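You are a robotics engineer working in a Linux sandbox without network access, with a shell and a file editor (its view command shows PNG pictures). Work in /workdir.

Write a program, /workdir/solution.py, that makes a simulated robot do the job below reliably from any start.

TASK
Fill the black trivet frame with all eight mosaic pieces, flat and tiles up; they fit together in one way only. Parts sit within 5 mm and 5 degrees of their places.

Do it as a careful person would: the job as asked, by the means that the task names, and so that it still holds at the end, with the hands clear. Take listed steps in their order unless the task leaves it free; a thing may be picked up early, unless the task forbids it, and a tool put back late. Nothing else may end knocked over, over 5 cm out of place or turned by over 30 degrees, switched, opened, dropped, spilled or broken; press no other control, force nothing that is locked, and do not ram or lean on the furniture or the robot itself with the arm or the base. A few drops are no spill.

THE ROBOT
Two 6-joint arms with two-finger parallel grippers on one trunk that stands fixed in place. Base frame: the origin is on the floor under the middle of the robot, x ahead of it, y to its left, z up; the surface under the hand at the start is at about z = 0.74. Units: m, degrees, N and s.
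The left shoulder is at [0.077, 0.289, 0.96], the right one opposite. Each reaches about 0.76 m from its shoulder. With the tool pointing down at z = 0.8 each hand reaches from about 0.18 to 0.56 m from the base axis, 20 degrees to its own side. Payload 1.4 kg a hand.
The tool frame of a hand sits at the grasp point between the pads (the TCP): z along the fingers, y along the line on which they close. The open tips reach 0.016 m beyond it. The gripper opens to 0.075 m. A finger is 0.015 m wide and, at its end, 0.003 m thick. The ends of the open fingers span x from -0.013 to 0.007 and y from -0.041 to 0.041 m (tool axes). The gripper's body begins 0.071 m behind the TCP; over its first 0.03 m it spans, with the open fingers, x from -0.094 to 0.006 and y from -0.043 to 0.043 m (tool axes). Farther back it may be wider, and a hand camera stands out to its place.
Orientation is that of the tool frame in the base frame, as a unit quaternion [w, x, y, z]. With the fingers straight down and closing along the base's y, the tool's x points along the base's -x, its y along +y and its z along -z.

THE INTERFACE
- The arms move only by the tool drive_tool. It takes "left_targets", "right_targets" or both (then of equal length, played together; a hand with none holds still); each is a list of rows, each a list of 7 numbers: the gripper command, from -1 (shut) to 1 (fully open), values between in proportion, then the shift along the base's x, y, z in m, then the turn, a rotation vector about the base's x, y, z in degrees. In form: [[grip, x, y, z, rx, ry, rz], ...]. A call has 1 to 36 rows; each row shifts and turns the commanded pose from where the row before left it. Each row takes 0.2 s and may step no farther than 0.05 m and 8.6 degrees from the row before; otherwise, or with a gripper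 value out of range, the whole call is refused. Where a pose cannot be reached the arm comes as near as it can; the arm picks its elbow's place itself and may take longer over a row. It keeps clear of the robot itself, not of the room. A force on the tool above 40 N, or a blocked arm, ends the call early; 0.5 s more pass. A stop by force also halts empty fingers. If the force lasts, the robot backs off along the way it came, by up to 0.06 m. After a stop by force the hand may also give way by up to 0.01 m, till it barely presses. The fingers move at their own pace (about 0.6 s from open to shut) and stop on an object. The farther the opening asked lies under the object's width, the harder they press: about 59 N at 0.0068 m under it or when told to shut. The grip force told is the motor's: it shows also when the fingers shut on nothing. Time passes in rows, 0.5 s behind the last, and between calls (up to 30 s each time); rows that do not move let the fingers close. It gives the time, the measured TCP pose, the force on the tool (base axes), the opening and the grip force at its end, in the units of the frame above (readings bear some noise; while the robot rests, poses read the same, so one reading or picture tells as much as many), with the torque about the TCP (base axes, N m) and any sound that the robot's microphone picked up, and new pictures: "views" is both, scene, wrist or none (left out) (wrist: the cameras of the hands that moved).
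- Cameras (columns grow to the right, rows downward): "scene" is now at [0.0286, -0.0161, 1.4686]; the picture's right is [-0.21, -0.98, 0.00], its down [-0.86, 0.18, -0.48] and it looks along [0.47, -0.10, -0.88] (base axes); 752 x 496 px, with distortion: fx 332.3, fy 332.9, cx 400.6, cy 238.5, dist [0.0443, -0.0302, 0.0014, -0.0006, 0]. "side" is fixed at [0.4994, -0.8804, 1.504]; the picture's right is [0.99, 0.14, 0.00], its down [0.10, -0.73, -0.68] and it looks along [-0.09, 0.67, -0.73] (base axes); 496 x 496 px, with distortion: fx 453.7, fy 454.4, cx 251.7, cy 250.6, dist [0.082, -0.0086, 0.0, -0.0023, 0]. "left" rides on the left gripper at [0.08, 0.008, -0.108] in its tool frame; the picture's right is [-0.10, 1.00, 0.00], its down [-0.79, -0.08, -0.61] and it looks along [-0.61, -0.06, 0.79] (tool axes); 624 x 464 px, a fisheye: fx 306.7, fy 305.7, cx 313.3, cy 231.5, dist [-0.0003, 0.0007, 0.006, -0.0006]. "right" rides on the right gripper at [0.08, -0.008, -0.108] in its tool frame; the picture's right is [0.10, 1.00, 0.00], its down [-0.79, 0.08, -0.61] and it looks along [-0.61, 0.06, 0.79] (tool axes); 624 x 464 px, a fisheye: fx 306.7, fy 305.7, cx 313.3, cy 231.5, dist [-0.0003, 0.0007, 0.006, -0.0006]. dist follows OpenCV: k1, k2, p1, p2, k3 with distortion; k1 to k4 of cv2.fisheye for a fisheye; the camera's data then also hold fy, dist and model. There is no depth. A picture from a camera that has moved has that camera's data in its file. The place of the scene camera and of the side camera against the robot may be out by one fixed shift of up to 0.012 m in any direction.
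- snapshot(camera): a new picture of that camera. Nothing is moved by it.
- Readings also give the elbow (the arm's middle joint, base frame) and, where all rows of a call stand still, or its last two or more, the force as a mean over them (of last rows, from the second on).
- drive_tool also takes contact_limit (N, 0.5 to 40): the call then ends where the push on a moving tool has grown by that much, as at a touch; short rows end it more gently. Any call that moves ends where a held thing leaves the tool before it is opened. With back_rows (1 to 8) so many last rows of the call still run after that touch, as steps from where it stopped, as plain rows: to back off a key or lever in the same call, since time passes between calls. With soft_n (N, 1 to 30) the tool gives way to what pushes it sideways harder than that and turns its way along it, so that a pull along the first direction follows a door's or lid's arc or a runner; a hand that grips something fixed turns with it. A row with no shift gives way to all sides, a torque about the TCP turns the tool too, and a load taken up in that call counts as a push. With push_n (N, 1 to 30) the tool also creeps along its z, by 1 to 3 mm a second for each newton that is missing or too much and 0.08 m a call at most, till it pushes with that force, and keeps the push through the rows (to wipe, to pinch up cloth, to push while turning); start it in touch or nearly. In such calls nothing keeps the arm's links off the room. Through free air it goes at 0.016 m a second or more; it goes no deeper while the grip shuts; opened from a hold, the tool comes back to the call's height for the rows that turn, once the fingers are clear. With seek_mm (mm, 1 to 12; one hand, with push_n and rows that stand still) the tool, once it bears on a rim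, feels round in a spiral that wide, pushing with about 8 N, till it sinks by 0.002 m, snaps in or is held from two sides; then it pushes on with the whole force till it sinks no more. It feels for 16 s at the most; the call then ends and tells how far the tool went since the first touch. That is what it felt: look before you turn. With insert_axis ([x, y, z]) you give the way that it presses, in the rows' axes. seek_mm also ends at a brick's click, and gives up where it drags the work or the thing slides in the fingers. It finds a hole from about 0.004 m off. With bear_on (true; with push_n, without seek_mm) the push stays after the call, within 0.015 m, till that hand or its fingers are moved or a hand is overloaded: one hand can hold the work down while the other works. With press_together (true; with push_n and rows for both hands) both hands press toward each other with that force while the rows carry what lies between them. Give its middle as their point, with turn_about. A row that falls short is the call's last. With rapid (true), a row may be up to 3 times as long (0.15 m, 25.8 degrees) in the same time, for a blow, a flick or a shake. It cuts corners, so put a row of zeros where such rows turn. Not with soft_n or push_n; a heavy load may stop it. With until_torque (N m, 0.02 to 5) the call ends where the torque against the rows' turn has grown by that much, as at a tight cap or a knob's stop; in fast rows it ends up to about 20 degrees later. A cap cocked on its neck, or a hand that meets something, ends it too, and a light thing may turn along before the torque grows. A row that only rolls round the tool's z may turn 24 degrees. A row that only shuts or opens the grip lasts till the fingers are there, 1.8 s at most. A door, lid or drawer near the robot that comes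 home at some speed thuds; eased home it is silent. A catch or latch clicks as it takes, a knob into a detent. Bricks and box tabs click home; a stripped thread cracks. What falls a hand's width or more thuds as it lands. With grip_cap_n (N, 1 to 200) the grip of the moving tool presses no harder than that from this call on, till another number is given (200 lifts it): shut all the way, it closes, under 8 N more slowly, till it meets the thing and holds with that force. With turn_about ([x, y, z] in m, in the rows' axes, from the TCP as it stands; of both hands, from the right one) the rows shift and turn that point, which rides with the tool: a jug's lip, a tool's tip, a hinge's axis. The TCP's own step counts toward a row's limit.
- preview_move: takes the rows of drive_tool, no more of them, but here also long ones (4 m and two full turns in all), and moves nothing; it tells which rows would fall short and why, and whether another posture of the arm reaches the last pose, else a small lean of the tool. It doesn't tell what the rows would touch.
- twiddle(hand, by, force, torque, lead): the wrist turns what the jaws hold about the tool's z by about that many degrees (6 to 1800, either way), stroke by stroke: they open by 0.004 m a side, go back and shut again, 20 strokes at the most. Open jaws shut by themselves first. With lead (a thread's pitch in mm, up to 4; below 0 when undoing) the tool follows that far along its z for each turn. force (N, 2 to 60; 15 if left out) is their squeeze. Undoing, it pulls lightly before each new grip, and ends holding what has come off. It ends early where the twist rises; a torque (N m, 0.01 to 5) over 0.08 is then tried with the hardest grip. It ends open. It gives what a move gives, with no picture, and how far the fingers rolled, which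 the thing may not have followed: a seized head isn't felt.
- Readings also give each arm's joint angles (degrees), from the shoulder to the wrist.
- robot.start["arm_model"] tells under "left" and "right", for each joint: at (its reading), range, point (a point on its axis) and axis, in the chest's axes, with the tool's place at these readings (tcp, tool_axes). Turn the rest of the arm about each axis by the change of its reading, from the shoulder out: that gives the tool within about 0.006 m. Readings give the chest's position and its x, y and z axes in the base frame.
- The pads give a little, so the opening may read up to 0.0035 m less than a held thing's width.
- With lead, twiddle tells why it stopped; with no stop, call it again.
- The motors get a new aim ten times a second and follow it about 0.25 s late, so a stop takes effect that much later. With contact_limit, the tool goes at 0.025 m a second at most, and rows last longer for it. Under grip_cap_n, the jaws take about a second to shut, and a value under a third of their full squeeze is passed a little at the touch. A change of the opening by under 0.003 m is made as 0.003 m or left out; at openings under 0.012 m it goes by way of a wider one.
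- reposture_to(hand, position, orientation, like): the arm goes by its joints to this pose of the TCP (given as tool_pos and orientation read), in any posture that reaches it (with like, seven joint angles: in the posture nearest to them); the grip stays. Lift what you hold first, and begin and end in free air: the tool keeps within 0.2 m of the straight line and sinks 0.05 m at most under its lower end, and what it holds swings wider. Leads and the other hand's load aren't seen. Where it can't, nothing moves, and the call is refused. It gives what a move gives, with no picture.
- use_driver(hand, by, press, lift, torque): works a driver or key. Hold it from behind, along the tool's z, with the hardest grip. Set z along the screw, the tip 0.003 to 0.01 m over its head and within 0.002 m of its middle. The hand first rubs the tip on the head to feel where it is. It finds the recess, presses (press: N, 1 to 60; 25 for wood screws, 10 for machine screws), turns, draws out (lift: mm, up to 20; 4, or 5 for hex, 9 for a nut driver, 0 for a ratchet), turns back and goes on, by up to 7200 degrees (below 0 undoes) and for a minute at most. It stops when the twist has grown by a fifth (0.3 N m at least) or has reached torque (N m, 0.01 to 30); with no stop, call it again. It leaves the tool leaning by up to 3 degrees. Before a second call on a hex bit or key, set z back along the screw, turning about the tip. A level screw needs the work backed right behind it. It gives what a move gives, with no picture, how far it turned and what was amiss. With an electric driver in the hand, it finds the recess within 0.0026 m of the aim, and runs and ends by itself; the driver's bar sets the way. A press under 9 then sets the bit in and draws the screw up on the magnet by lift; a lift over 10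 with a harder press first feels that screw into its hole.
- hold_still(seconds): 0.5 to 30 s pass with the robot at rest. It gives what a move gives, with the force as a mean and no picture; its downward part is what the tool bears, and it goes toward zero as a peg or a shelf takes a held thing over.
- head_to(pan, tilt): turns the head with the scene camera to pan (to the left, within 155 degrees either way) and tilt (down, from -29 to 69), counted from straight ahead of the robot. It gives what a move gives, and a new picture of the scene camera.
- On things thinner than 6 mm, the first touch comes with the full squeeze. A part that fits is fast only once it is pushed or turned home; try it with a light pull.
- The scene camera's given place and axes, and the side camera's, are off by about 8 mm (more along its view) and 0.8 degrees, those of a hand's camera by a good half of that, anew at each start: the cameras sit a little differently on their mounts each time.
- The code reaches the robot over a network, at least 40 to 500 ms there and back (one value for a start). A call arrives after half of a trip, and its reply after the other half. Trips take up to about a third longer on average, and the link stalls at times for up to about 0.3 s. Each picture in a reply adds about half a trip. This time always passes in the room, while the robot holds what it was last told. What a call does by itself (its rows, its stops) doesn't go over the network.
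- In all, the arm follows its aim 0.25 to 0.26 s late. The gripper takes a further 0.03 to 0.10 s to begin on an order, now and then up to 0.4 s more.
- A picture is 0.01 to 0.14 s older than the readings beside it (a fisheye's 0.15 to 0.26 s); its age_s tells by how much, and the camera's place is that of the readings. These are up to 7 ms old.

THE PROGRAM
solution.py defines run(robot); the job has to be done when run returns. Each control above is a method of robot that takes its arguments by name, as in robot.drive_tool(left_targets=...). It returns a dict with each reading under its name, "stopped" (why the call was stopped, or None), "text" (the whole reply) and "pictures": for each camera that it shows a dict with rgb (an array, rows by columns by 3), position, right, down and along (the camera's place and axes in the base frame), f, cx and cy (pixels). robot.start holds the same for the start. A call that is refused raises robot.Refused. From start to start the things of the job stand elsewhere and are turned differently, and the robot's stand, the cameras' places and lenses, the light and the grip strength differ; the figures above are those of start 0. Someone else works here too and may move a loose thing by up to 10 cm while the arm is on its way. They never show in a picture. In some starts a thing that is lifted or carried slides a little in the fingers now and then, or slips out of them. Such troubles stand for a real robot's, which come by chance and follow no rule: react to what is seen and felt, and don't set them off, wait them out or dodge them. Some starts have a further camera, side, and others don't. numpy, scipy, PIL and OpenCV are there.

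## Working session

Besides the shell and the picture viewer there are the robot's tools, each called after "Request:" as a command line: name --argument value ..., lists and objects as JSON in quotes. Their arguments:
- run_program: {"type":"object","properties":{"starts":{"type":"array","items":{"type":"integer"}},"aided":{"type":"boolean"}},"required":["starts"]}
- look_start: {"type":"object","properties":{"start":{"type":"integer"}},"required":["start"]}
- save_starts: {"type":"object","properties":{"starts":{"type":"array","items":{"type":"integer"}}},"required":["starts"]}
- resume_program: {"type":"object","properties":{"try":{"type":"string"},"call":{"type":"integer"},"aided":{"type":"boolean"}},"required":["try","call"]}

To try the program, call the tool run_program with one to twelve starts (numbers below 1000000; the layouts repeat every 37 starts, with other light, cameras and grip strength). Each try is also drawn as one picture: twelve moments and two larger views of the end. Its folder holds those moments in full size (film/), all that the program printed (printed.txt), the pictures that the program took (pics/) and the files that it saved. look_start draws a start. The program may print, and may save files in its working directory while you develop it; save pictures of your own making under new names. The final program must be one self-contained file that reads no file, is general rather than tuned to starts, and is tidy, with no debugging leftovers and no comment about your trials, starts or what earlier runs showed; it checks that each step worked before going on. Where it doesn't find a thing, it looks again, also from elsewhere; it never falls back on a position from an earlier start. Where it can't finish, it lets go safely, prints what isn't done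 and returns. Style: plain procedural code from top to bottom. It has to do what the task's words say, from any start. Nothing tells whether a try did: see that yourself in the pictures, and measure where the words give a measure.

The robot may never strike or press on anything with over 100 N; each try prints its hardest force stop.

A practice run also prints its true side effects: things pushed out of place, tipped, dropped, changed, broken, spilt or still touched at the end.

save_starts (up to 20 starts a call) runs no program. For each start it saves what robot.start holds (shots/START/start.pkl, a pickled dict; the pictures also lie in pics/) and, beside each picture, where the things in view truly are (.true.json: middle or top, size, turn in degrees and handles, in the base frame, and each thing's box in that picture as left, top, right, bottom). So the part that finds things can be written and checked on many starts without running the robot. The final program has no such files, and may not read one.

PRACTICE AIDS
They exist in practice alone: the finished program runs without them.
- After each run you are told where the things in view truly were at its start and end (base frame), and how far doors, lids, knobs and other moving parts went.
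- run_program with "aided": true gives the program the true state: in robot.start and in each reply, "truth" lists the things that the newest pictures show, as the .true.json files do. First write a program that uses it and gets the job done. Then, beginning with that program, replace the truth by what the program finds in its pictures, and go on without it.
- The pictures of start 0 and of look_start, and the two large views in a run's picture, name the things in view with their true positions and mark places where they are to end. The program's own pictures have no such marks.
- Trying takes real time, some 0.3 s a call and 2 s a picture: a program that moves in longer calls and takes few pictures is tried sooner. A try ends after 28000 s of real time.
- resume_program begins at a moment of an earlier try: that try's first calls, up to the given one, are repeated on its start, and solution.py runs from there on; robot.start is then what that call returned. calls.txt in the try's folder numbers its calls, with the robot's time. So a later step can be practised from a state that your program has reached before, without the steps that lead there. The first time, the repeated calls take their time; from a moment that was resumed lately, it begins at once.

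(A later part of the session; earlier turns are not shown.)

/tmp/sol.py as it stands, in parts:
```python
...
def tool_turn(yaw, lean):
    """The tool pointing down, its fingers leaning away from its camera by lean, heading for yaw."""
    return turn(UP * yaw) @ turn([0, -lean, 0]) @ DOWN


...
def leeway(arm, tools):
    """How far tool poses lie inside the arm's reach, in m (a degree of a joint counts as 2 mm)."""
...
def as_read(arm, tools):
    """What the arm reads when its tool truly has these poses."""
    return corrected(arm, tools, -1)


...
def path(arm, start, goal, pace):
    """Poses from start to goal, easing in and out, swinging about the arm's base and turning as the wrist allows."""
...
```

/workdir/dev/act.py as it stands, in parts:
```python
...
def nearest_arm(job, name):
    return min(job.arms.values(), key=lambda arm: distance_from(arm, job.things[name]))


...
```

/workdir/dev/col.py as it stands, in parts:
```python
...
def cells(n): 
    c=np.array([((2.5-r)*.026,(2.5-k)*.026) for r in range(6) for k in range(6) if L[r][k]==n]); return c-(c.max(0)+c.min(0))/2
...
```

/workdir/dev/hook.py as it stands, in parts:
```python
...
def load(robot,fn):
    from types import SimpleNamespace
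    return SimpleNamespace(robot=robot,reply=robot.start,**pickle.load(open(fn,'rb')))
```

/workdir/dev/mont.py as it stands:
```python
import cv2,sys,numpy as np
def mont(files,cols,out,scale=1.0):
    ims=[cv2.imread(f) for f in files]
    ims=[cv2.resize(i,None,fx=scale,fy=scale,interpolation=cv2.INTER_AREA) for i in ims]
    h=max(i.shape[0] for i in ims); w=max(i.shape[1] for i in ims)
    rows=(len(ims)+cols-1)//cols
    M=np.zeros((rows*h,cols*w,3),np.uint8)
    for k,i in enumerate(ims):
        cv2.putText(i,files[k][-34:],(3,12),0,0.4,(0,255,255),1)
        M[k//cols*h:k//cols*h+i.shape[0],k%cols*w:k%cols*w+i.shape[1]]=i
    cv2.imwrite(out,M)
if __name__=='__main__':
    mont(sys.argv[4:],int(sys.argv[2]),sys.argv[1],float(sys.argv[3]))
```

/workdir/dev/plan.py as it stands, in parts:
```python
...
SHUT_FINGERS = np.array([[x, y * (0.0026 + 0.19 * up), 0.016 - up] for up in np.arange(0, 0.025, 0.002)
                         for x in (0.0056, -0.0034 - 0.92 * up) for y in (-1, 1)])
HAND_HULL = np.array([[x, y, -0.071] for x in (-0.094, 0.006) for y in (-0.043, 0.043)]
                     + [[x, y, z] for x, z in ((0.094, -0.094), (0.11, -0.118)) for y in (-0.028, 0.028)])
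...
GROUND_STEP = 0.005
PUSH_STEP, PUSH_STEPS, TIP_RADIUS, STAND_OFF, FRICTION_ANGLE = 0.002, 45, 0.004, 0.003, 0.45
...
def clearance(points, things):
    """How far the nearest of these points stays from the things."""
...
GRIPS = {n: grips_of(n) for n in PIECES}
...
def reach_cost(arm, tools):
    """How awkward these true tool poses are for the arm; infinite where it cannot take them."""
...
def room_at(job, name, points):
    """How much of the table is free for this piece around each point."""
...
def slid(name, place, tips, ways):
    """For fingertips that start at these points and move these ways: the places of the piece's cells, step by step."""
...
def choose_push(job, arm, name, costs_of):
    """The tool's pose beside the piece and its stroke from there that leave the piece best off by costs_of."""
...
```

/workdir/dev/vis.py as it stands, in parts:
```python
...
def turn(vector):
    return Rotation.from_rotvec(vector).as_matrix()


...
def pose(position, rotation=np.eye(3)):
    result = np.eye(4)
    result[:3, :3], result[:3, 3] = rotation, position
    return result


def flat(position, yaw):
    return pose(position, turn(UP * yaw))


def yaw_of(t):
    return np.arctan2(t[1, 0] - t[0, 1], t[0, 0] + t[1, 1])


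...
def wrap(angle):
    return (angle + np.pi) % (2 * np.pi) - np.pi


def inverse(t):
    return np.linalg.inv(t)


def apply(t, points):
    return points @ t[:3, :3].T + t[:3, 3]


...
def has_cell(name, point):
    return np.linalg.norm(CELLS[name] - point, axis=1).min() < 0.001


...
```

```bash
cd /workdir && grep -nE "push|Trouble|saved" runs/028_start70/out.txt | sed -n 3,60p | cut -c1-200
```

```text
28:--- saved at call 27 clock 60.2 placed 0
55:--- saved at call 52 clock 107.8 placed 1
62:Trouble: lost sight of green
63:--- saved at call 62 clock 135.7 placed 1
72:--- saved at call 65 clock 150.1 placed 1
78:Trouble: lost sight of green
79:--- saved at call 73 clock 172.3 placed 1
88:--- saved at call 76 clock 186.8 placed 1
94:Trouble: lost sight of green
95:--- saved at call 84 clock 209.3 placed 1
104:--- saved at call 87 clock 223.9 placed 1
110:Trouble: lost sight of green
111:--- saved at call 95 clock 246.2 placed 1
121:--- saved at call 100 clock 260.6 placed 1
125:[110]   push green at [ 0.6 -0.9  1.2 -0.2 -0.4  0.1] by [-34.7 -19.9   0. ] tool z [ 79.1 -10.9 -60.2]
126:[111]   pushed [-32.5 -18.8   1.1   0.1  -0.9   0.1]
128:--- saved at call 113 clock 296.8 placed 1
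132:[124]   push green at [-0.9 -0.1 -0.3  0.3  0.1  0.1] by [19.3 39.6  0. ] tool z [ 77.7 -18.5 -60.2]
133:[125]   pushed [20.5 38.1  1.3 -0.2 -0.4 -0.2]
135:--- saved at call 127 clock 330.4 placed 1
139:[137]   push green at [-1.9 -0.6  1.   0.1  0.1  0.7] by [-2.3  7.7  0. ] tool z [ 69.7 -11.8 -70.7]
140:[138]   pushed [-5.1  6.6 -3.7 -0.3  0.6  0.3]
142:--- saved at call 140 clock 361.1 placed 1
146:[150]   push green at [-1.8  0.1  1.1 -0.2  0.5  0.4] by [-2.3  7.7  0. ] tool z [ 69.8 -11.5 -70.7]
147:[151]   pushed [-5.2  6.6 -4.5 -0.2  0.8  0.3]
149:--- saved at call 153 clock 390.9 placed 1
153:[163]   push green at [-1.7  0.3  0.7  0.2  0.2  0.3] by [-2.3  7.7  0. ] tool z [ 69.8 -11.3 -70.7]
154:[164]   pushed [-5.5  7.5 -4.2  0.1  0.6  0.3]
156:--- saved at call 166 clock 420.6 placed 1
160:[177]   push green at [-0.6  0.4  0.3 -0.1 -0.1  0.2] by [-2.3  7.7  0. ] tool z [ 64.8 -10.1 -75.5]
161:[178]   pushed [-4.3  7.7 -4.3  0.1  0.4  0.2]
163:--- saved at call 180 clock 451.4 placed 1
167:[190]   push green at [-1.7  0.7  0.1  0.2  0.5  0.3] by [-2.3  7.7  0. ] tool z [ 64.8 -10.1 -75.5]
168:[191]   pushed [-4.5  7.8 -4.  -0.1  0.6  0.2]
170:--- saved at call 193 clock 481.0 placed 1
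174:[204]   push green at [-1.5  0.6 -0.6  0.1  0.1  0.2] by [-2.3  7.7  0. ] tool z [ 64.8 -10.  -75.5]
175:[205]   pushed [-4.2  7.3 -4.4 -0.2  0.5  0. ]
177:--- saved at call 207 clock 511.6 placed 1
181:[218]   push green at [-1.   1.4 -0.  -0.1 -0.1 -0.1] by [-2.3  7.7  0. ] tool z [ 64.8 -10.1 -75.5]
182:[219]   pushed [-4.7  8.  -4.5 -0.1  0.4  0.1]
184:--- saved at call 221 clock 542.0 placed 1
188:[232]   push green at [ 0.6  0.3  0.9 -0.3 -0.5 -0.3] by [-2.3  7.7  0. ] tool z [ 64.8 -10.  -75.5]
189:[233]   pushed [-4.2  7.  -4.  -0.1  0.4  0.1]
191:--- saved at call 235 clock 572.3 placed 1
195:[246]   push green at [-0.   0.7  0.8 -0.1 -0.1  0.1] by [-2.3  7.7  0. ] tool z [ 64.8 -10.  -75.5]
196:[247]   pushed [-4.   7.  -3.8  0.1  0.4  0.1]
198:--- saved at call 249 clock 602.4 placed 1
202:[260]   push green at [-1.4  0.3 -0.7 -0.2  0.  -0.1] by [0.8 1.8 0. ] tool z [ 64.9  -9.9 -75.5]
203:[261]   pushed [ 0.8  1.9  0.2 -0.2 -0.4  0. ]
205:--- saved at call 263 clock 632.4 placed 1
209:[276]   push green at [ 0.5 -0.   1.2 -0.  -0.3 -0.3] by [0.8 1.8 0. ] tool z [ 64.9  -9.9 -75.5]
210:[277]   pushed [ 0.8  1.7 -0.5  0.1 -0.2 -0.2]
212:--- saved at call 279 clock 664.8 placed 1
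216:[290]   push green at [-0.1  0.6 -0.6 -0.4 -0.2  0.1] by [-2.3  7.7  0. ] tool z [ 64.8  -9.9 -75.5]
217:[291]   pushed [-3.9  7.7 -4.8 -0.2  0.5 -0.1]
219:--- saved at call 293 clock 695.8 placed 1
223:[304]   push green at [ 0.1  0.4  0.5 -0.2 -0.2 -0.1] by [0.8 1.8 0. ] tool z [ 64.9  -9.8 -75.5]
224:[305]   pushed [ 1.1  1.8  1.1 -0.2 -0.5 -0.1]
```

```bash
cd /workdir && sed -n 157,170p runs/028_start65/out.txt | cut -c1-200; sed -n 55,135p runs/028_start70/out.txt | cut -c1-200; cat dev/t22.py dev/t23.py
```

```text
--- saved at call 149 clock 274.9 placed 3
[151] look yellow 29/0.86 orange 60/0.85
[154] look orange 60/0.95
[156] look orange 60/0.97
[159]   push orange at [-1.2 -0.2  0.7 -0.3  0.1  0. ] by [1.7 1.1 0. ] tool z [ 66.1 -25.2 -70.7]
[160]   pushed [ 2.4  0.5  1.8 -0.3 -0.2  0.2]
[162] look orange 60/0.97
--- saved at call 162 clock 301.3 placed 3
[165] look yellow 29/0.89 orange 60/0.84
[168] look orange 60/0.97
[170] look orange 60/0.94
[172]   push orange at [-1.2 -0.6 -1.   0.3  0.8 -0.5] by [1.7 1.1 0. ] tool z [ 66.1 -25.1 -70.7]
[173]   pushed [ 1.  -0.7 -1.4  0.2  0.4 -0.4]
[175] look orange 60/0.95
--- saved at call 52 clock 107.8 placed 1
[55] look green 60/0.96
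[58] look 
[59] look green 50/0.94
[61] look 
[62] look 
[62] askew green 0.58 heights [ 1.6  5.7  3.   0.4 -0.9]
Trouble: lost sight of green
--- saved at call 62 clock 135.7 placed 1
[65] survey frame 1.01 [61.8 -8.4] 82
[65] survey red 0.90 [42.8 -8.4] -66
[65] survey yellow 0.86 [ 44.1 -18.4] 166
[65] survey orange 0.89 [ 57.6 -26.9] 84
[65] survey blue 0.89 [ 48.8 -44.9] 110
[65] survey teal 0.90 [45.9  8.3] -170
[65] survey green 0.87 [82.5 19.1] -48
[65] survey grey 0.90 [ 62.3 -42.2] 38
--- saved at call 65 clock 150.1 placed 1
[67] look green 60/0.97
[70] look green 52/1.00
[72] look 
[73] look 
[73] askew green 0.62 heights [1.4 4.6 3.4 2.3 3.2]
Trouble: lost sight of green
--- saved at call 73 clock 172.3 placed 1
[76] survey frame 1.01 [61.9 -8.3] 82
[76] survey red 0.90 [42.8 -8.4] -66
[76] survey yellow 0.86 [ 44.1 -18.4] 166
[76] survey orange 0.89 [ 57.7 -26.9] 84
[76] survey blue 0.89 [ 48.9 -44.9] 112
[76] survey teal 0.90 [45.8  8.4] -170
[76] survey green 0.88 [82.5 19.1] -48
[76] survey grey 0.90 [ 62.3 -42.3] 40
--- saved at call 76 clock 186.8 placed 1
[78] look frame 45/0.98 white 6/1.00 green 60/0.98
[81] look green 53/1.00
[83] look 
[84] look 
[84] askew green 0.53 heights [ 8.1  4.5  3.1  1.6 -5. ]
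Trouble: lost sight of green
--- saved at call 84 clock 209.3 placed 1
[87] survey frame 1.02 [61.8 -8.4] 82
[87] survey red 0.90 [42.8 -8.4] -66
[87] survey yellow 0.86 [ 44.1 -18.4] 168
[87] survey orange 0.89 [ 57.6 -26.9] 84
[87] survey blue 0.89 [ 48.9 -44.9] 112
[87] survey teal 0.90 [45.8  8.4] -170
[87] survey green 0.88 [82.5 19.1] -48
[87] survey grey 0.90 [ 62.3 -42.2] 40
--- saved at call 87 clock 223.9 placed 1
[89] look frame 44/1.00 white 2/1.00 green 60/0.98
[92] look green 53/0.97
[94] look 
[95] look 
[95] askew green 0.23 heights [ 5.9 20.  11.5  3.   0. ]
Trouble: lost sight of green
--- saved at call 95 clock 246.2 placed 1
[98] survey frame 1.02 [61.9 -8.4] 82
[98] survey red 0.90 [42.8 -8.4] -66
[98] survey yellow 0.86 [ 44.1 -18.4] 166
[98] survey orange 0.89 [ 57.7 -27. ] 84
[98] survey blue 0.89 [ 48.9 -44.9] 112
[98] survey teal 0.90 [45.8  8.5] -168
[98] survey green 0.88 [82.5 19. ] -50
[98] survey grey 0.90 [ 62.3 -42.2] 38
[100] survey yellow 0.87 [ 43.6 -17.9] 168
--- saved at call 100 clock 260.6 placed 1
[102] look frame 45/0.98 white 3/1.00 green 60/0.97
[105] look green 53/1.00
[107] look green 16/0.91
[110]   push green at [ 0.6 -0.9  1.2 -0.2 -0.4  0.1] by [-34.7 -19.9   0. ] tool z [ 79.1 -10.9 -60.2]
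[111]   pushed [-32.5 -18.8   1.1   0.1  -0.9   0.1]
[113] look green 37/0.97
--- saved at call 113 clock 296.8 placed 1
[116] look frame 45/1.00 white 2/1.00 green 60/0.93
[119] look green 57/0.97
[121] look green 57/0.94
[124]   push green at [-0.9 -0.1 -0.3  0.3  0.1  0.1] by [19.3 39.6  0. ] tool z [ 77.7 -18.5 -60.2]
[125]   pushed [20.5 38.1  1.3 -0.2 -0.4 -0.2]
[127] look green 60/0.92
--- saved at call 127 clock 330.4 placed 1
from act import *
from data import *
np.set_printoptions(precision=3,suppress=True)
for e in looks('025_start4'):
    if e.n in (42,44,51,53,60,62,69,71,80):
        job=job_of(e); a=job.arms[e.hand]; cam=true_tool(a)@a.mount
        print(e.n,'camera',cam[:3,3],'read cam',np.array(e.pic['position']),'tool',a.read[:3,3])
        if e.n in(51,62,42,60):
            pic=picture(e); g=pic['rgb'].astype(float); green=(g[...,1]-(g[...,0]+g[...,2])/2)
            pts=[]
            for u in (230,280,330,380):
                col=cv2.GaussianBlur(green,(0,0),1.5)[:,u]; v=np.argmax(col>6)
                if v<3: continue
                th=np.hypot((u-pic['cx'])/pic['f'],(v-pic['cy'])/pic['fy']); d=np.r_[np.array([(u-pic['cx'])/pic['f'],(v-pic['cy'])/pic['fy']])/th*np.sin(th),np.cos(th)]
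                w=cam[:3,:3]@d; pts.append(w[0]/w[2])
            print('    slopes dx/dz',np.array(pts))
import pickle,json,sys
from act import *
import plan as P
for k in map(int,sys.argv[1:]):
    st=pickle.load(open('/workdir/shots/%d/start.pkl'%k,'rb'))
    tr=json.load(open('/workdir/shots/%d/pics/000_scene.true.json'%k)); tr=tr if isinstance(tr,list) else tr['things']
    job=SimpleNamespace(arms={h:make_arm(st,h) for h in HANDS},things={},placed=[],checked=set(PIECES+['frame']),askew=set(),shunned={(n,h):np.zeros(len(GRIPS[n][0])) for n in PIECES for h in HANDS})
    from data import SIZE
    tt=[t for t in tr if t['name'] in('mosaic piece','trivet frame')]
    if len(tt)<9: print(k,'only',len(tt)); continue
    for n,t in zip(['frame','yellow','white','blue','teal','grey','green','orange','red'],tt): job.things[n]=flat([*t['centre'][:2],TABLE_Z],np.radians(t['yaw']))
    pic=st['pictures']['scene']; map_ground(job,make_view(pic),camera_pose(pic))
    choose_quarter(job); out=[]
    for n in ORDER:
        s=''
        for _ in range(4):
            c=plan(job,n)
            if c is None: s+='X'; break
            s+=c.arm.hand[0]
            if c.spot is None: s+='%.0f'%seating_costs(c.arm,n,job.things['frame'])[c.grip]; break
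            job.things[n]=c.spot
        job.things[n]=seat_of(job.things['frame'],n); job.placed.append(n); out.append(n[:2]+':'+s)
    print(k,job.things['frame'][:2,3].round(2),*out,flush=True)
```

```bash
cd /workdir && ls runs/028_start65/dbg | sed -n 45,56p | tr '\n' ' '; ls runs/028_start70/dbg | sed -n 14,40p | tr '\n' ' '; python dev/mont.py /tmp/m.jpg 2 0.85 runs/028_start65/dbg/0152.jpg runs/028_start65/dbg/0162.jpg runs/028_start70/dbg/0062.jpg runs/028_start70/dbg/0113.jpg
```

```text
0144.jpg 0146.jpg 0149.jpg 0151.jpg 0154.jpg 0156.jpg 0162.jpg 0165.jpg 0168.jpg 0170.jpg 0175.jpg 0178.jpg 0049.jpg 0052.jpg 0055.jpg 0058.jpg 0059.jpg 0061.jpg 0062.jpg 0067.jpg 0070.jpg 0072.jpg 0073.jpg 0078.jpg 0081.jpg 0083.jpg 0084.jpg 0089.jpg 0092.jpg 0094.jpg 0095.jpg 0102.jpg 0105.jpg 0107.jpg 0113.jpg 0116.jpg 0119.jpg 0121.jpg 0127.jpg [ WARN:0@0.016] global loadsave.cpp:275 findDecoder imread_('runs/028_start65/dbg/0152.jpg'): can't open/read file: check file path/integrity
Traceback (most recent call last):
  File "/workdir/dev/mont.py", line 13, in <module>
    mont(sys.argv[4:],int(sys.argv[2]),sys.argv[1],float(sys.argv[3]))
    ~~~~^^^^^^^^^^^^^^^^^^^^^^^^^^^^^^^^^^^^^^^^^^^^^^^^^^^^^^^^^^^^^^
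  File "/workdir/dev/mont.py", line 4, in mont
    ims=[cv2.resize(i,None,fx=scale,fy=scale,interpolation=cv2.INTER_AREA) for i in ims]
         ~~~~~~~~~~^^^^^^^^^^^^^^^^^^^^^^^^^^^^^^^^^^^^^^^^^^^^^^^^^^^^^^^
cv2.error: OpenCV(4.12.0) /io/opencv/modules/imgproc/src/resize.cpp:4208: error: (-215:Assertion failed) !ssize.empty() in function 'resize'
```

```bash
cd /workdir && python dev/mont.py /tmp/m.jpg 3 0.62 runs/028_start65/dbg/0151.jpg runs/028_start65/dbg/0156.jpg runs/028_start70/dbg/0055.jpg runs/028_start70/dbg/0061.jpg runs/028_start70/dbg/0107.jpg runs/028_start70/dbg/0121.jpg
```

```text
(no output)
```

View /tmp/m.jpg

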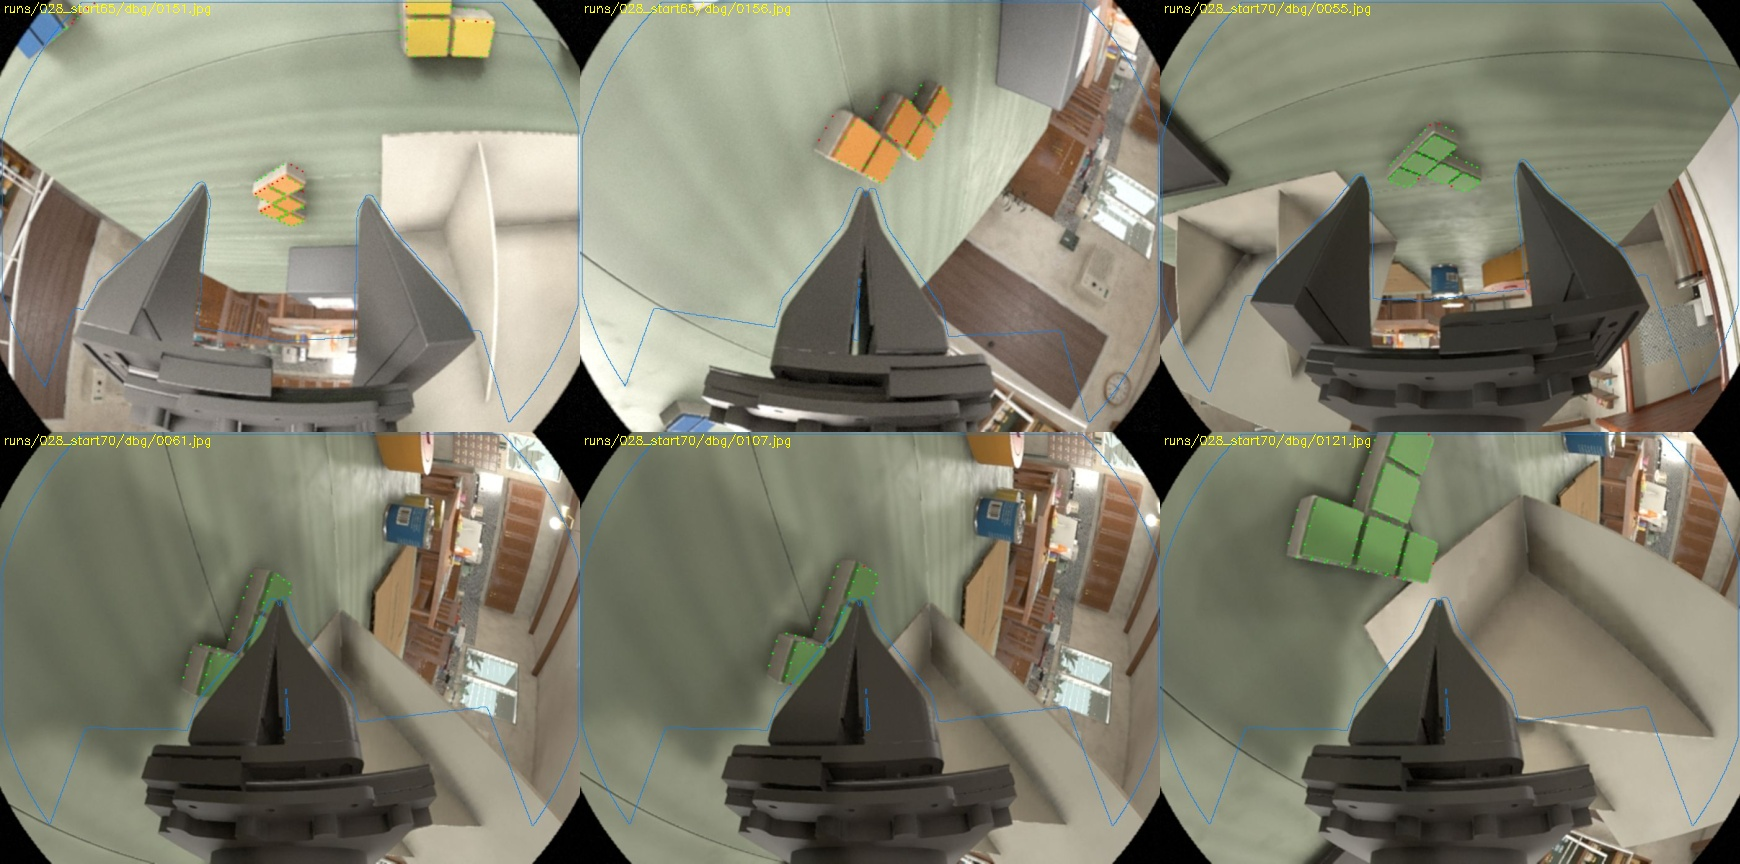

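```bash
cd /workdir/dev && cat > t24.py <<'E'
# faces of a far piece: what limits each hook
import sys,pickle
from act import *
np.set_printoptions(precision=1,suppress=True,linewidth=200)
job=SimpleNamespace(**pickle.load(open('/workdir/runs/%s/state_%s.pkl'%tuple(sys.argv[1:3]),'rb'))); name=sys.argv[3]
arm=nearest_arm(job,name); place=job.things[name]
print(arm.hand,arm.axis*1e3,'err',arm.error*UNITS,'shoulder',arm.shoulder*1e3,arm.upper,arm.fore,'cells dist',np.linalg.norm((apply(place,CELLS[name])-arm.axis)[:,:2],axis=1)*1e3, 'room',room_at(job,name,apply(place,CELLS[name]))*1e3)
for cell, side in itertools.product(CELLS[name], AXES):
    if has_cell(name, cell + PITCH * side): continue
    edge, normal = apply(place, cell + PIECE_HALF * side + PIECE_H * UP), turn(UP * yaw_of(place)) @ side
    out=np.arctan2(*(edge - arm.axis)[[1, 0]]); depth=.007; best=[]
    for roll, lean in itertools.product((-90, 90), range(45, 70, 4)):
        rotation = turn(UP * out) @ turn([0, -np.radians(lean), 0]) @ tool_turn(np.radians(roll), 0)
        fingers = SHUT_FINGERS @ rotation.T
        tip = fingers[fingers[:, 2].argmin()]
        sunk = fingers[fingers[:, 2] < tip[2] + depth]
        middle = (sunk.min(0) + sunk.max(0)) / 2 * [1, 1, 0]
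        origin = edge - middle + (STAND_OFF - ((sunk - middle) @ normal).min()) * normal - (tip[2] + depth) * UP
        tool = pose(origin, rotation); hull=apply(tool,HAND_HULL)
        best.append('%d/%d:%.0f,%.0f,%.0f'%(roll,lean,leeway(arm, as_read(arm, tool))*1e3,(hull[:,2].min()-TABLE_Z)*1e3,clearance(fingers+origin,job.things)*1e3))
    d=np.linalg.norm((edge-arm.axis)[:2])
    print('d %.0f ang %.0f'%(d*1e3,np.degrees(wrap(np.arctan2(normal[1],normal[0])-out))),' '.join(best) if d<.76 else '')
E
python t24.py 028_start65 162 orange; python t24.py 028_start70 113 green; ls ../runs/023_start28/ | grep state | tr '\n' ' '; grep -n " push " ../runs/023_start{28,33,36}/out.txt ../runs/028_start{32,69,73}/out.txt | cut -c1-200
```

```text
right [  60.  -300.1    0. ] err [ 0.   0.  -4.7 -1.7  0.5  3.1] shoulder [ 19.9 959.9] 0.2640004734844238 0.25221048749011216 cells dist [723.9 702.9 760.2 739.4 775.8] room [94.2 72.4 85.7 80.  63.8]
d 717 ang -125 -90/45:4,42,3 -90/49:15,36,3 -90/53:24,29,3 -90/57:31,23,3 -90/61:37,16,3 -90/65:41,9,3 -90/69:43,2,3 90/45:-4,42,2 90/49:7,36,2 90/53:16,29,2 90/57:22,23,2 90/61:28,16,2 90/65:31,9,3 90/69:34,2,3
d 734 ang -35 -90/45:-31,42,2 -90/49:-20,36,1 -90/53:-12,29,1 -90/57:-8,23,-1 -90/61:-3,16,-2 -90/65:-2,9,-3 -90/69:1,2,-3 90/45:-37,42,1 90/49:-26,36,1 90/53:-19,29,0 90/57:-15,23,1 90/61:-10,16,0 90/65:-9,9,3 90/69:-6,2,3
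d 695 ang -126 -90/45:25,42,3 -90/49:36,36,3 -90/53:45,29,3 -90/57:52,23,3 -90/61:55,16,3 -90/65:55,9,3 -90/69:54,2,3 90/45:17,42,2 90/49:28,36,2 90/53:37,29,2 90/57:43,23,3 90/61:48,16,3 90/65:51,9,3 90/69:54,2,3
d 711 ang 52 -90/45:-6,42,1 -90/49:5,36,0 -90/53:12,29,0 -90/57:17,23,1 -90/61:21,16,0 -90/65:22,9,3 -90/69:25,2,3 90/45:-13,42,1 90/49:-2,36,1 90/53:6,29,-1 90/57:11,23,-3 90/61:15,16,-3 90/65:16,9,-6 90/69:19,2,-7
d 693 ang 142 -90/45:29,42,3 -90/49:40,36,3 -90/53:49,29,3 -90/57:53,23,3 -90/61:53,16,3 -90/65:53,9,3 -90/69:53,2,3 90/45:25,42,3 90/49:36,36,3 90/53:46,29,3 90/57:54,23,3 90/61:60,16,3 90/65:64,9,3 90/69:66,2,3
d 753 ang -125 -90/45:-32,42,2 -90/49:-21,36,1 -90/53:-12,29,1 -90/57:-5,23,1 -90/61:2,16,0 -90/65:5,9,-1 -90/69:8,2,-2 90/45:-40,42,1 90/49:-29,36,1 90/53:-20,29,0 90/57:-14,23,-0 90/61:-8,16,-1 90/65:-5,9,-1 90/69:-2,2,-2
d 770 ang -36 
d 747 ang 52 -90/45:-43,42,1 -90/49:-32,36,0 -90/53:-24,29,0 -90/57:-19,23,1 -90/61:-15,16,0 -90/65:-14,9,3 -90/69:-11,2,3 90/45:-49,42,1 90/49:-38,36,1 90/53:-30,29,-1 90/57:-26,23,-3 90/61:-21,16,-3 90/65:-20,9,-6 90/69:-16,2,-7
d 729 ang 142 -90/45:-8,42,0 -90/49:3,36,0 -90/53:12,29,-1 -90/57:19,23,-1 -90/61:25,16,-1 -90/65:28,9,-2 -90/69:31,2,-3 90/45:-11,42,2 90/49:0,36,1 90/53:10,29,1 90/57:18,23,-0 90/61:24,16,-1 90/65:29,9,-1 90/69:32,2,-3
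d 786 ang -37 
d 784 ang 52 
d 766 ang 142 
left [ 60.  299.8   0. ] err [ 0.   0.   1.2  2.8  0.4 -5.7] shoulder [ 20. 960.] 0.2640289756825942 0.252222699216387 cells dist [719.4 731.6 714.9 698.6 678.3] room [ 0.7 27.5 37.5 20.5 40.2]
d 729 ang -36 -90/45:-36,42,2 -90/49:-25,36,1 -90/53:-17,29,1 -90/57:-13,23,1 -90/61:-8,16,1 -90/65:-7,9,3 -90/69:-4,2,3 90/45:-25,42,1 90/49:-14,36,0 90/53:-7,29,0 90/57:-3,23,1 90/61:1,16,0 90/65:1,9,3 90/69:4,2,3
d 727 ang 53 -90/45:-30,42,1 -90/49:-19,36,0 -90/53:-11,29,0 -90/57:-7,23,-0 -90/61:-2,16,-1 -90/65:-1,9,-1 -90/69:2,2,-2 90/45:-21,42,1 90/49:-10,36,0 90/53:-3,29,0 90/57:2,23,-0 90/61:6,16,-1 90/65:7,9,-1 90/69:10,2,-1
d 712 ang -126 -90/45:-0,42,3 -90/49:11,36,3 -90/53:20,29,3 -90/57:27,23,3 -90/61:33,16,3 -90/65:37,9,3 -90/69:40,2,3 90/45:8,42,2 90/49:19,36,2 90/53:27,29,2 90/57:33,23,2 90/61:38,16,2 90/65:41,9,3 90/69:43,2,3
d 741 ang -40 -90/45:-47,42,2 -90/49:-36,36,1 -90/53:-28,29,1 -90/57:-24,23,1 -90/61:-19,16,1 -90/65:-18,9,3 -90/69:-15,2,3 90/45:-36,42,1 90/49:-25,36,0 90/53:-18,29,0 90/57:-14,23,1 90/61:-10,16,0 90/65:-9,9,3 90/69:-6,2,3
d 740 ang 48 -90/45:-44,42,1 -90/49:-33,36,0 -90/53:-25,29,0 -90/57:-20,23,1 -90/61:-16,16,0 -90/65:-14,9,3 -90/69:-11,2,3 90/45:-35,42,2 90/49:-24,36,1 90/53:-16,29,1 90/57:-12,23,1 90/61:-7,16,1 90/65:-7,9,3 90/69:-4,2,3
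d 722 ang 138 -90/45:-10,42,2 -90/49:1,36,2 -90/53:10,29,3 -90/57:16,23,3 -90/61:22,16,3 -90/65:25,9,3 -90/69:28,2,3 90/45:4,42,3 90/49:15,36,3 90/53:24,29,3 90/57:32,23,3 90/61:38,16,3 90/65:42,9,3 90/69:45,2,3
d 725 ang -39 -90/45:-31,42,1 -90/49:-20,36,0 -90/53:-12,29,-1 -90/57:-8,23,-1 -90/61:-3,16,-1 -90/65:-2,9,-2 -90/69:1,2,-3 90/45:-20,42,1 90/49:-9,36,0 90/53:-2,29,0 90/57:2,23,-0 90/61:6,16,-1 90/65:7,9,-1 90/69:10,2,-3
d 705 ang 140 -90/45:7,42,1 -90/49:18,36,0 -90/53:27,29,-1 -90/57:33,23,-1 -90/61:39,16,-1 -90/65:42,9,-2 -90/69:45,2,-3 90/45:21,42,1 90/49:32,36,1 90/53:41,29,0 90/57:49,23,-0 90/61:50,16,-1 90/65:50,9,-2 90/69:50,2,-3
d 691 ang -127 -90/45:21,42,3 -90/49:32,36,3 -90/53:41,29,3 -90/57:48,23,3 -90/61:54,16,3 -90/65:58,9,3 -90/69:61,2,3 90/45:29,42,2 90/49:40,36,2 90/53:48,29,2 90/57:48,23,2 90/61:48,16,2 90/65:48,9,3 90/69:48,2,3
d 686 ang 50 -90/45:10,42,1 -90/49:21,36,0 -90/53:28,29,0 -90/57:33,23,1 -90/61:37,16,0 -90/65:38,9,3 -90/69:41,2,3 90/45:19,42,1 90/49:30,36,1 90/53:37,29,-0 90/57:41,23,-3 90/61:46,16,-3 90/65:46,9,-6 90/69:48,2,-6
d 669 ang 140 -90/45:44,42,2 -90/49:54,36,3 -90/53:63,29,3 -90/57:70,23,3 -90/61:71,16,3 -90/65:70,9,3 -90/69:69,2,3 90/45:51,42,3 90/49:50,36,3 90/53:50,29,3 90/57:50,23,3 90/61:50,16,3 90/65:50,9,3 90/69:50,2,3
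d 670 ang -128 -90/45:42,42,3 -90/49:53,36,3 -90/53:62,29,3 -90/57:69,23,3 -90/61:73,16,3 -90/65:72,9,3 -90/69:71,2,3 90/45:48,42,2 90/49:48,36,2 90/53:48,29,2 90/57:48,23,2 90/61:48,16,2 90/65:48,9,3 90/69:48,2,3
state_105.pkl state_119.pkl state_143.pkl state_159.pkl state_162.pkl state_172.pkl state_187.pkl state_206.pkl state_232.pkl state_262.pkl state_27.pkl state_288.pkl state_316.pkl state_346.pkl state_348.pkl state_361.pkl state_363.pkl state_378.pkl state_380.pkl state_396.pkl state_398.pkl state_410.pkl state_429.pkl state_443.pkl state_460.pkl state_462.pkl state_52.pkl state_7.pkl state_76.pkl state_9.pkl ../runs/023_start28/out.txt:116:[116]   push orange at [-0.3 -0.1 -0.1  0.1  0.1  0.2] by [-36.1 -21.5   0. ] tool z [ 71.2 -25.1 -65.6]
../runs/023_start28/out.txt:125:[140]   push orange at [ 0.2  0.3 -0.2 -0.1  0.2  0. ] by [-17.8 -19.    0. ] tool z [ 65.7 -26.1 -70.7]
../runs/023_start28/out.txt:132:[156]   push orange at [-0.4  0.9 -1.6 -0.2  0.2 -0.1] by [-30.3  78.4   0. ] tool z [ 76.8 -33.7 -54.5]
../runs/023_start28/out.txt:150:[184]   push orange at [-1.5  0.   1.6  0.1  0.   0. ] by [-86.2  25.8   0. ] tool z [ 78.5 -29.6 -54.5]
../runs/023_start28/out.txt:341:[358]   push white at [ 1.   1.6  0.7  0.3 -0.   0. ] by [-4.   0.3  0. ] tool z [  8.7  -0.1 -99.6]
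../runs/023_start28/out.txt:385:[375]   push white at [ 0.4  0.3 -0.5 -0.  -0.  -0.1] by [2.  0.3 0. ] tool z [ 15.3  -3.3 -98.8]
../runs/023_start28/out.txt:429:[393]   push white at [ 0.3  0.1 -1.1 -0.   0.   0.1] by [-2.8 -2.9  0. ] tool z [  8.7   0.2 -99.6]
../runs/023_start28/out.txt:457:[407]   push white at [ 1.8  0.  -0.9 -0.2 -0.1 -0.2] by [2.  0.3 0. ] tool z [ 15.3  -3.3 -98.8]
../runs/023_start28/out.txt:482:[426]   push white at [-0.4  0.4 -0.8 -0.1  0.3 -0. ] by [-2.7 -2.9  0. ] tool z [  8.7   0.2 -99.6]
../runs/023_start28/out.txt:507:[440]   push white at [ 3.3  2.1  1.   0.5 -0.2  0.2] by [2.  0.3 0. ] tool z [ 15.3  -3.2 -98.8]
../runs/023_start28/out.txt:533:[457]   push white at [ 2.   1.1  0.9  0.2 -0.1  0.1] by [3.5 1.9 0. ] tool z [  8.7  -1.1 -99.6]
../runs/023_start33/out.txt:63:[64]   push green at [ 0.8  0.7  0.  -0.1 -0.3  0.1] by [-80.   41.2   0. ] tool z [ 75.   -8.5 -65.6]
../runs/023_start33/out.txt:341:[312]   push blue at [ 0.7  0.7  0.   0.3  0.1 -0.1] by [0.2 2.  0. ] tool z [ 21.8   5.7 -97.4]
../runs/023_start33/out.txt:386:[336]   push blue at [ 2.9  0.8  3.7 -0.  -0.4 -0.1] by [ 5.4 -2.6  0. ] tool z [ 62.8  18.8 -75.5]
../runs/023_start36/out.txt:128:[139]   push orange at [-0.  -0.3 -0.5  0.3 -0.1 -0. ] by [-63.7  63.6   0. ] tool z [ 65.4 -37.6 -65.6]
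../runs/023_start36/out.txt:457:[449]   push blue at [ 2.8  0.4  2.4  0.2 -1.5 -0.2] by [-9.2  3.8  0. ] tool z [ 15.6  -0.9 -98.8]
../runs/028_start32/out.txt:199:[202]   push grey at [-0.  -0.8  0.2  0.4  0.4 -0.2] by [-88.   18.9   0. ] tool z [ 74.  -14.6 -65.6]
../runs/028_start69/out.txt:157:[172]   push grey at [ 0.6 -0.3 -1.1 -0.2 -0.7  0.3] by [-87.6  20.5   0. ] tool z [ 74.  -14.7 -65.6]
../runs/028_start73/out.txt:130:[143]   push orange at [-0.1  0.9 -1.1 -0.1 -0.1  0.2] by [-62.5  64.8   0. ] tool z [ 65.4 -37.7 -65.6]
```

```bash
cd /workdir && ls runs/028_start70/pics | head -12 | tr '\n' ' '; ls runs/028_start70/film | tr '\n' ' '; python - <<'E'
import pickle,cv2,numpy as np,sys
sys.path.insert(0,'/workdir/dev')
from act import *
ims=[]
for r,c in(('028_start70',113),('028_start65',162)):
    job=SimpleNamespace(**pickle.load(open('/workdir/runs/%s/state_%d.pkl'%(r,c),'rb')))
    g=cv2.resize(np.clip(job.ground*3000+(job.ground>0)*80,0,255).astype(np.uint8),None,fx=3,fy=3,interpolation=cv2.INTER_NEAREST); g=cv2.cvtColor(g,cv2.COLOR_GRAY2BGR)
    for n,t in job.things.items():
        if n=='frame': continue
        for p in apply(t,CELLS[n]): cv2.circle(g,tuple(((p[1::-1]-job.ground_origin[::-1])/GROUND_STEP*3).astype(int).tolist()),7,(0,0,255),-1)
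    ims.append(g[::-1,::-1])
a=cv2.imread('/workdir/runs/028_start70/pics/000_scene.png'); b=cv2.imread('/workdir/runs/028_start65/pics/000_scene.png')
top=np.hstack(ims); bot=np.hstack([a,b]); bot=cv2.resize(bot,(top.shape[1],int(bot.shape[0]*top.shape[1]/bot.shape[1])))
cv2.imwrite('/tmp/m.jpg',np.vstack([top,bot]))
E
```

```text
000_left.json 000_left.png 000_right.json 000_right.png 000_scene.json 000_scene.png 000_side.json 000_side.png 001_left.json 001_left.png 002_right.json 002_right.png 00_0s.png 01_55s.png 02_94s.png 03_159s.png 04_225s.png 05_322s.png 06_470s.png 07_692s.png 08_817s.png 09_1005s.png 10_1180s.png 11_1453s.png 
```

View /tmp/m.jpg

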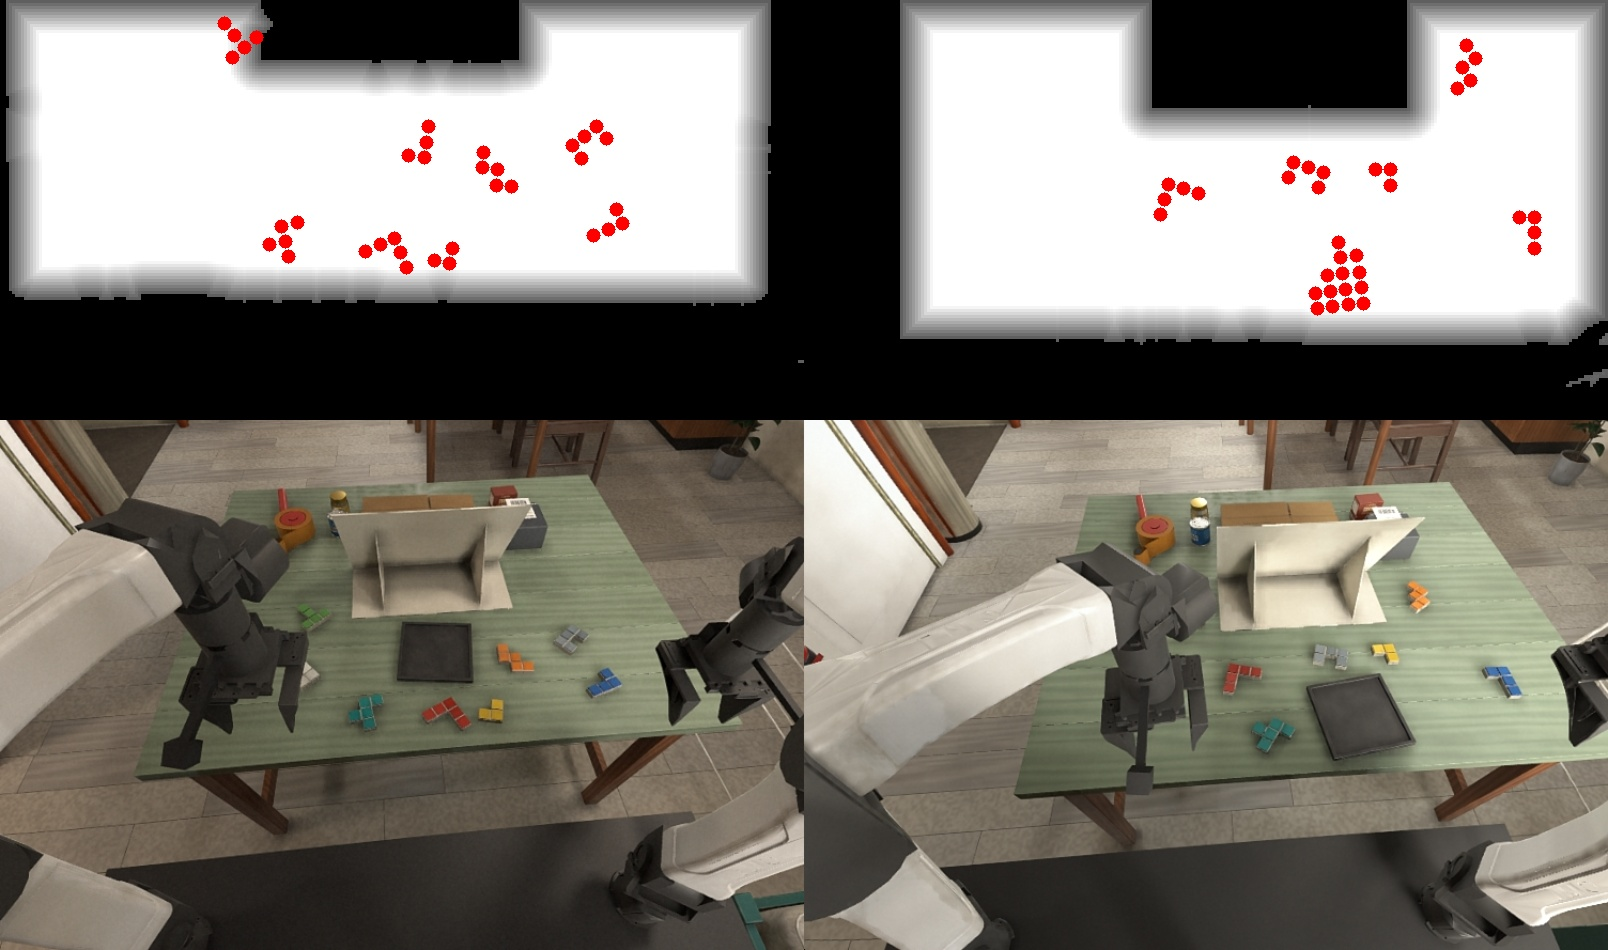

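```bash
cd /workdir/dev && cat > t25.py <<'E'
# true positions over time of a piece (changes only)
import sys,pickle,glob,numpy as np
from data import *
run=glob.glob('/workdir/runs/%s*'%sys.argv[1])[0]; log,keep=pickle.load(open(run+'/log.pkl','rb')); x,y=float(sys.argv[2]),float(sys.argv[3]); last=None
for i,l in enumerate(log):
    c=[t for t in l[2].get('truth') or [] if t['name']=='mosaic piece' and np.hypot(t['centre'][0]-x,t['centre'][1]-y)<.11]
    s=[(t['centre'],t['yaw']) for t in c]
    if s and s!=last: print(i+1,l[0],s); last=s
E
python t25.py 028_start70 0.76 0.21 | head -20; sed -n 1,30p ../runs/028_start70/out.txt | cut -c1-160
```

```text
1 snapshot [([0.741, 0.225, 0.748], -48.0)]
56 drive_tool [([0.792, 0.185, 0.748], -49.0)]
111 drive_tool [([0.764, 0.174, 0.748], -44.0)]
125 drive_tool [([0.777, 0.204, 0.748], -22.0)]
126 drive_tool [([0.778, 0.205, 0.748], -22.0)]
138 drive_tool [([0.779, 0.206, 0.748], -24.0)]
151 drive_tool [([0.78, 0.207, 0.748], -25.0)]
152 drive_tool [([0.78, 0.208, 0.748], -26.0)]
164 drive_tool [([0.781, 0.208, 0.748], -27.0)]
165 drive_tool [([0.782, 0.209, 0.748], -28.0)]
179 drive_tool [([0.782, 0.209, 0.748], -29.0)]
234 drive_tool [([0.783, 0.21, 0.748], -30.0)]
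331 drive_tool [([0.788, 0.209, 0.748], -29.0)]
332 drive_tool [([0.789, 0.209, 0.748], -29.0)]
335 drive_tool [([0.788, 0.209, 0.748], -29.0)]
374 drive_tool [([0.79, 0.209, 0.748], -28.0)]
463 drive_tool [([0.79, 0.209, 0.748], -29.0)]
480 drive_tool [([0.791, 0.209, 0.748], -29.0)]
538 drive_tool [([0.791, 0.21, 0.748], -29.0)]
594 drive_tool [([0.791, 0.21, 0.748], -30.0)]
[1] mount left [-12.9   4.3   2.3  -0.    0.   -0.2] 0.88
[2] mount right [ 1.7 -1.6 -4.   0.1  0.2 -0. ] 0.89
[5] survey frame 0.89 [61.9 -8.4] -8
[5] survey red 0.90 [42.8 -8.4] -66
[5] survey yellow 0.86 [ 44.1 -18.4] 166
[5] survey orange 0.89 [ 57.7 -26.9] 84
[5] survey blue 0.89 [ 48.9 -44.9] 108
[5] survey teal 0.90 [45.8  8.4] -170
[5] survey green 0.88 [77.3 23.1] -50
[5] survey grey 0.90 [ 62.3 -42.2] 38
[5] survey white 0.89 [58.5 23.6] 130
--- saved at call 5 clock 10.1 placed 0
[7] look frame 84/0.94 orange 23/1.00
[7] quarter [35.9 32.6 34.3 75.4]
--- saved at call 7 clock 20.4 placed 0
[7] plan white left 31 lean 14 cost 8.6 [0.4 0.2]
[10] look teal 60/0.95 green 41/0.92 white 48/0.96
[10] plan white left 31 lean 14 cost 7.9 [0.4 0.2]
[12] look teal 60/0.93 green 56/0.99 white 44/0.94
[12]   pick miss [  0.9  -1.4 -24.9  -0.3   0.4  -0.1]
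[17]   at grasp [-0.4  0.9  1.  -0.2 -0.2  0. ]
[20] held white 31/0.97 [ 0.4  0.2 -1.1  0.1  0.4 -0.4]
[20] look teal 60/0.95 green 60/0.97
[22] held white 31/0.88 [-0.   0.2 -0.   0.1 -0.5  0.3]
[22] look teal 29/0.99
[24]   set down [-0.4 -0.4 -0.4 -0.5]
[27] look teal 25/0.99 white 46/0.96
--- saved at call 27 clock 60.2 placed 0
[27] plan white right 40 lean 34 cost 4.2 direct
[31] look teal 34/0.97 white 48/0.99
```

```bash
cd /workdir/dev && cp plan.py old/plan_ctx6.py && cat > t26.py <<'E'
# offline test of the drag planner on random far poses
import sys,pickle,importlib,time
import act; from act import *
import plan as P
np.set_printoptions(precision=1,suppress=True,linewidth=200)
def sim(seed,dist,verbose=False):
    rng=np.random.default_rng(seed)
    run,c,hand,b0,b1=[('028_start65',162,'right',-.45,-.3),('028_start70',113,'left',-.2,.1)][seed%2]
    job=SimpleNamespace(**pickle.load(open('/workdir/runs/%s/state_%d.pkl'%(run,c),'rb'))); arm=job.arms[hand]
    old='orange' if seed%2==0 else 'green'; name=PIECES[(seed//2)%8]
    job.things={n:t for n,t in job.things.items() if n not in(old,name)}; job.placed=[n for n in job.placed if n!=name]
    while True:
        b=rng.uniform(b0,b1); yaw=rng.uniform(0,6.283); p=arm.axis+[dist*np.cos(b),dist*np.sin(b),TABLE_Z]
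        job.things[name]=flat(p,yaw)
        if room_at(job,name,apply(job.things[name],CELLS[name])).min()>0.005: break
    d=lambda: np.linalg.norm((apply(job.things[name],CELLS[name])-arm.axis)[:,:2],axis=1)*1e3
    d0=d()
    for k in range(10):
        if np.isfinite(reach_cost(arm,job.things[name]@GRIPS[name][0])).any(): return k,name,d0.min(),d0.mean(),'ok'
        try: tool,stroke=P.choose_push(job,arm,name,P.into_reach)
        except Trouble: return k,name,d0.min(),d0.mean(),'stuck %.0f'%d().min()
        # truth: the lowest finger points meet the piece
        f=apply(tool,SHUT_FINGERS); f=f[f[:,2]<TABLE_Z+PIECE_H]; place=job.things[name]
        loc=np.abs(apply(inverse(place),f)[:,None,:2]-CELLS[name][:,:2]).max(-1); i,j=np.unravel_index(loc.argmin(),loc.shape)
        rel=apply(inverse(place),f[i])-CELLS[name][j]; side=AXES[(AXES@rel).argmax()]
        start=apply(place,CELLS[name][j]+side*(PIECE_HALF+TIP_RADIUS+STAND_OFF))+rng.normal(0,.0018,3)
        fa=P.FRICTION_ANGLE; P.FRICTION_ANGLE=rng.uniform(.25,.65); L=np.linalg.norm(stroke)
        tr=P.slid(name,place,start[None],(turn(UP*rng.normal(0,.05))@stroke/L)[None])[0]; P.FRICTION_ANGLE=fa
        n=int(round(L/PUSH_STEP)); ok=np.cumsum(room_at(job,name,tr).min(-1)<-0.006)==0; n=max(1,min(n,ok.sum())); cells=tr[n-1]
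        a,b=CELLS[name][-1]-CELLS[name][0],cells[-1]-cells[0]; yaw=np.arctan2(b[1],b[0])-np.arctan2(a[1],a[0])
        job.things[name]=flat(cells[0]-turn(UP*yaw)@CELLS[name][0],yaw)
        if verbose: print('  ',stroke*1e3,d(),'room %.0f'%(room_at(job,name,cells).min()*1e3))
    return 10,name,d0.min(),d0.mean(),'slow %.0f'%d().min()
if __name__=='__main__':
    for dist in map(float,sys.argv[2:]):
        t=time.time(); R=[sim(s,dist) for s in range(int(sys.argv[1]))]
        print(dist,'ok %d/%d'%(sum(r[4]=='ok' for r in R),len(R)),'pushes',[r[0] for r in R if r[4]=='ok'],'%.0fs'%(time.time()-t))
        print('   ',['%d %s %d %.0f %s'%(s,r[1],r[0],r[2],r[4]) for s,r in enumerate(R) if r[4]!='ok'],flush=True)
E
export OMP_NUM_THREADS=1; (python t26.py 32 0.68 0.735 > /tmp/o1.txt 2>&1 &) ; python t26.py 32 0.715 0.70 > /tmp/o2.txt 2>&1; sleep 20; cat /tmp/o1.txt /tmp/o2.txt
```

```text
0.68 ok 32/32 pushes [1, 1, 1, 1, 0, 1, 1, 1, 0, 1, 0, 0, 1, 1, 1, 1, 1, 1, 1, 1, 0, 1, 1, 1, 0, 0, 0, 1, 1, 1, 1, 1] 10s
    []
0.715 ok 31/32 pushes [1, 5, 2, 2, 1, 3, 2, 2, 1, 3, 2, 3, 1, 2, 3, 1, 1, 2, 3, 1, 3, 2, 3, 2, 2, 8, 2, 2, 1, 5, 1] 28s
    ['10 green 10 689 slow 682']
0.7 ok 32/32 pushes [1, 2, 1, 1, 1, 2, 1, 1, 1, 1, 2, 1, 2, 1, 2, 2, 1, 1, 2, 1, 1, 1, 1, 1, 1, 1, 2, 3, 1, 1, 2, 1] 16s
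    []
```

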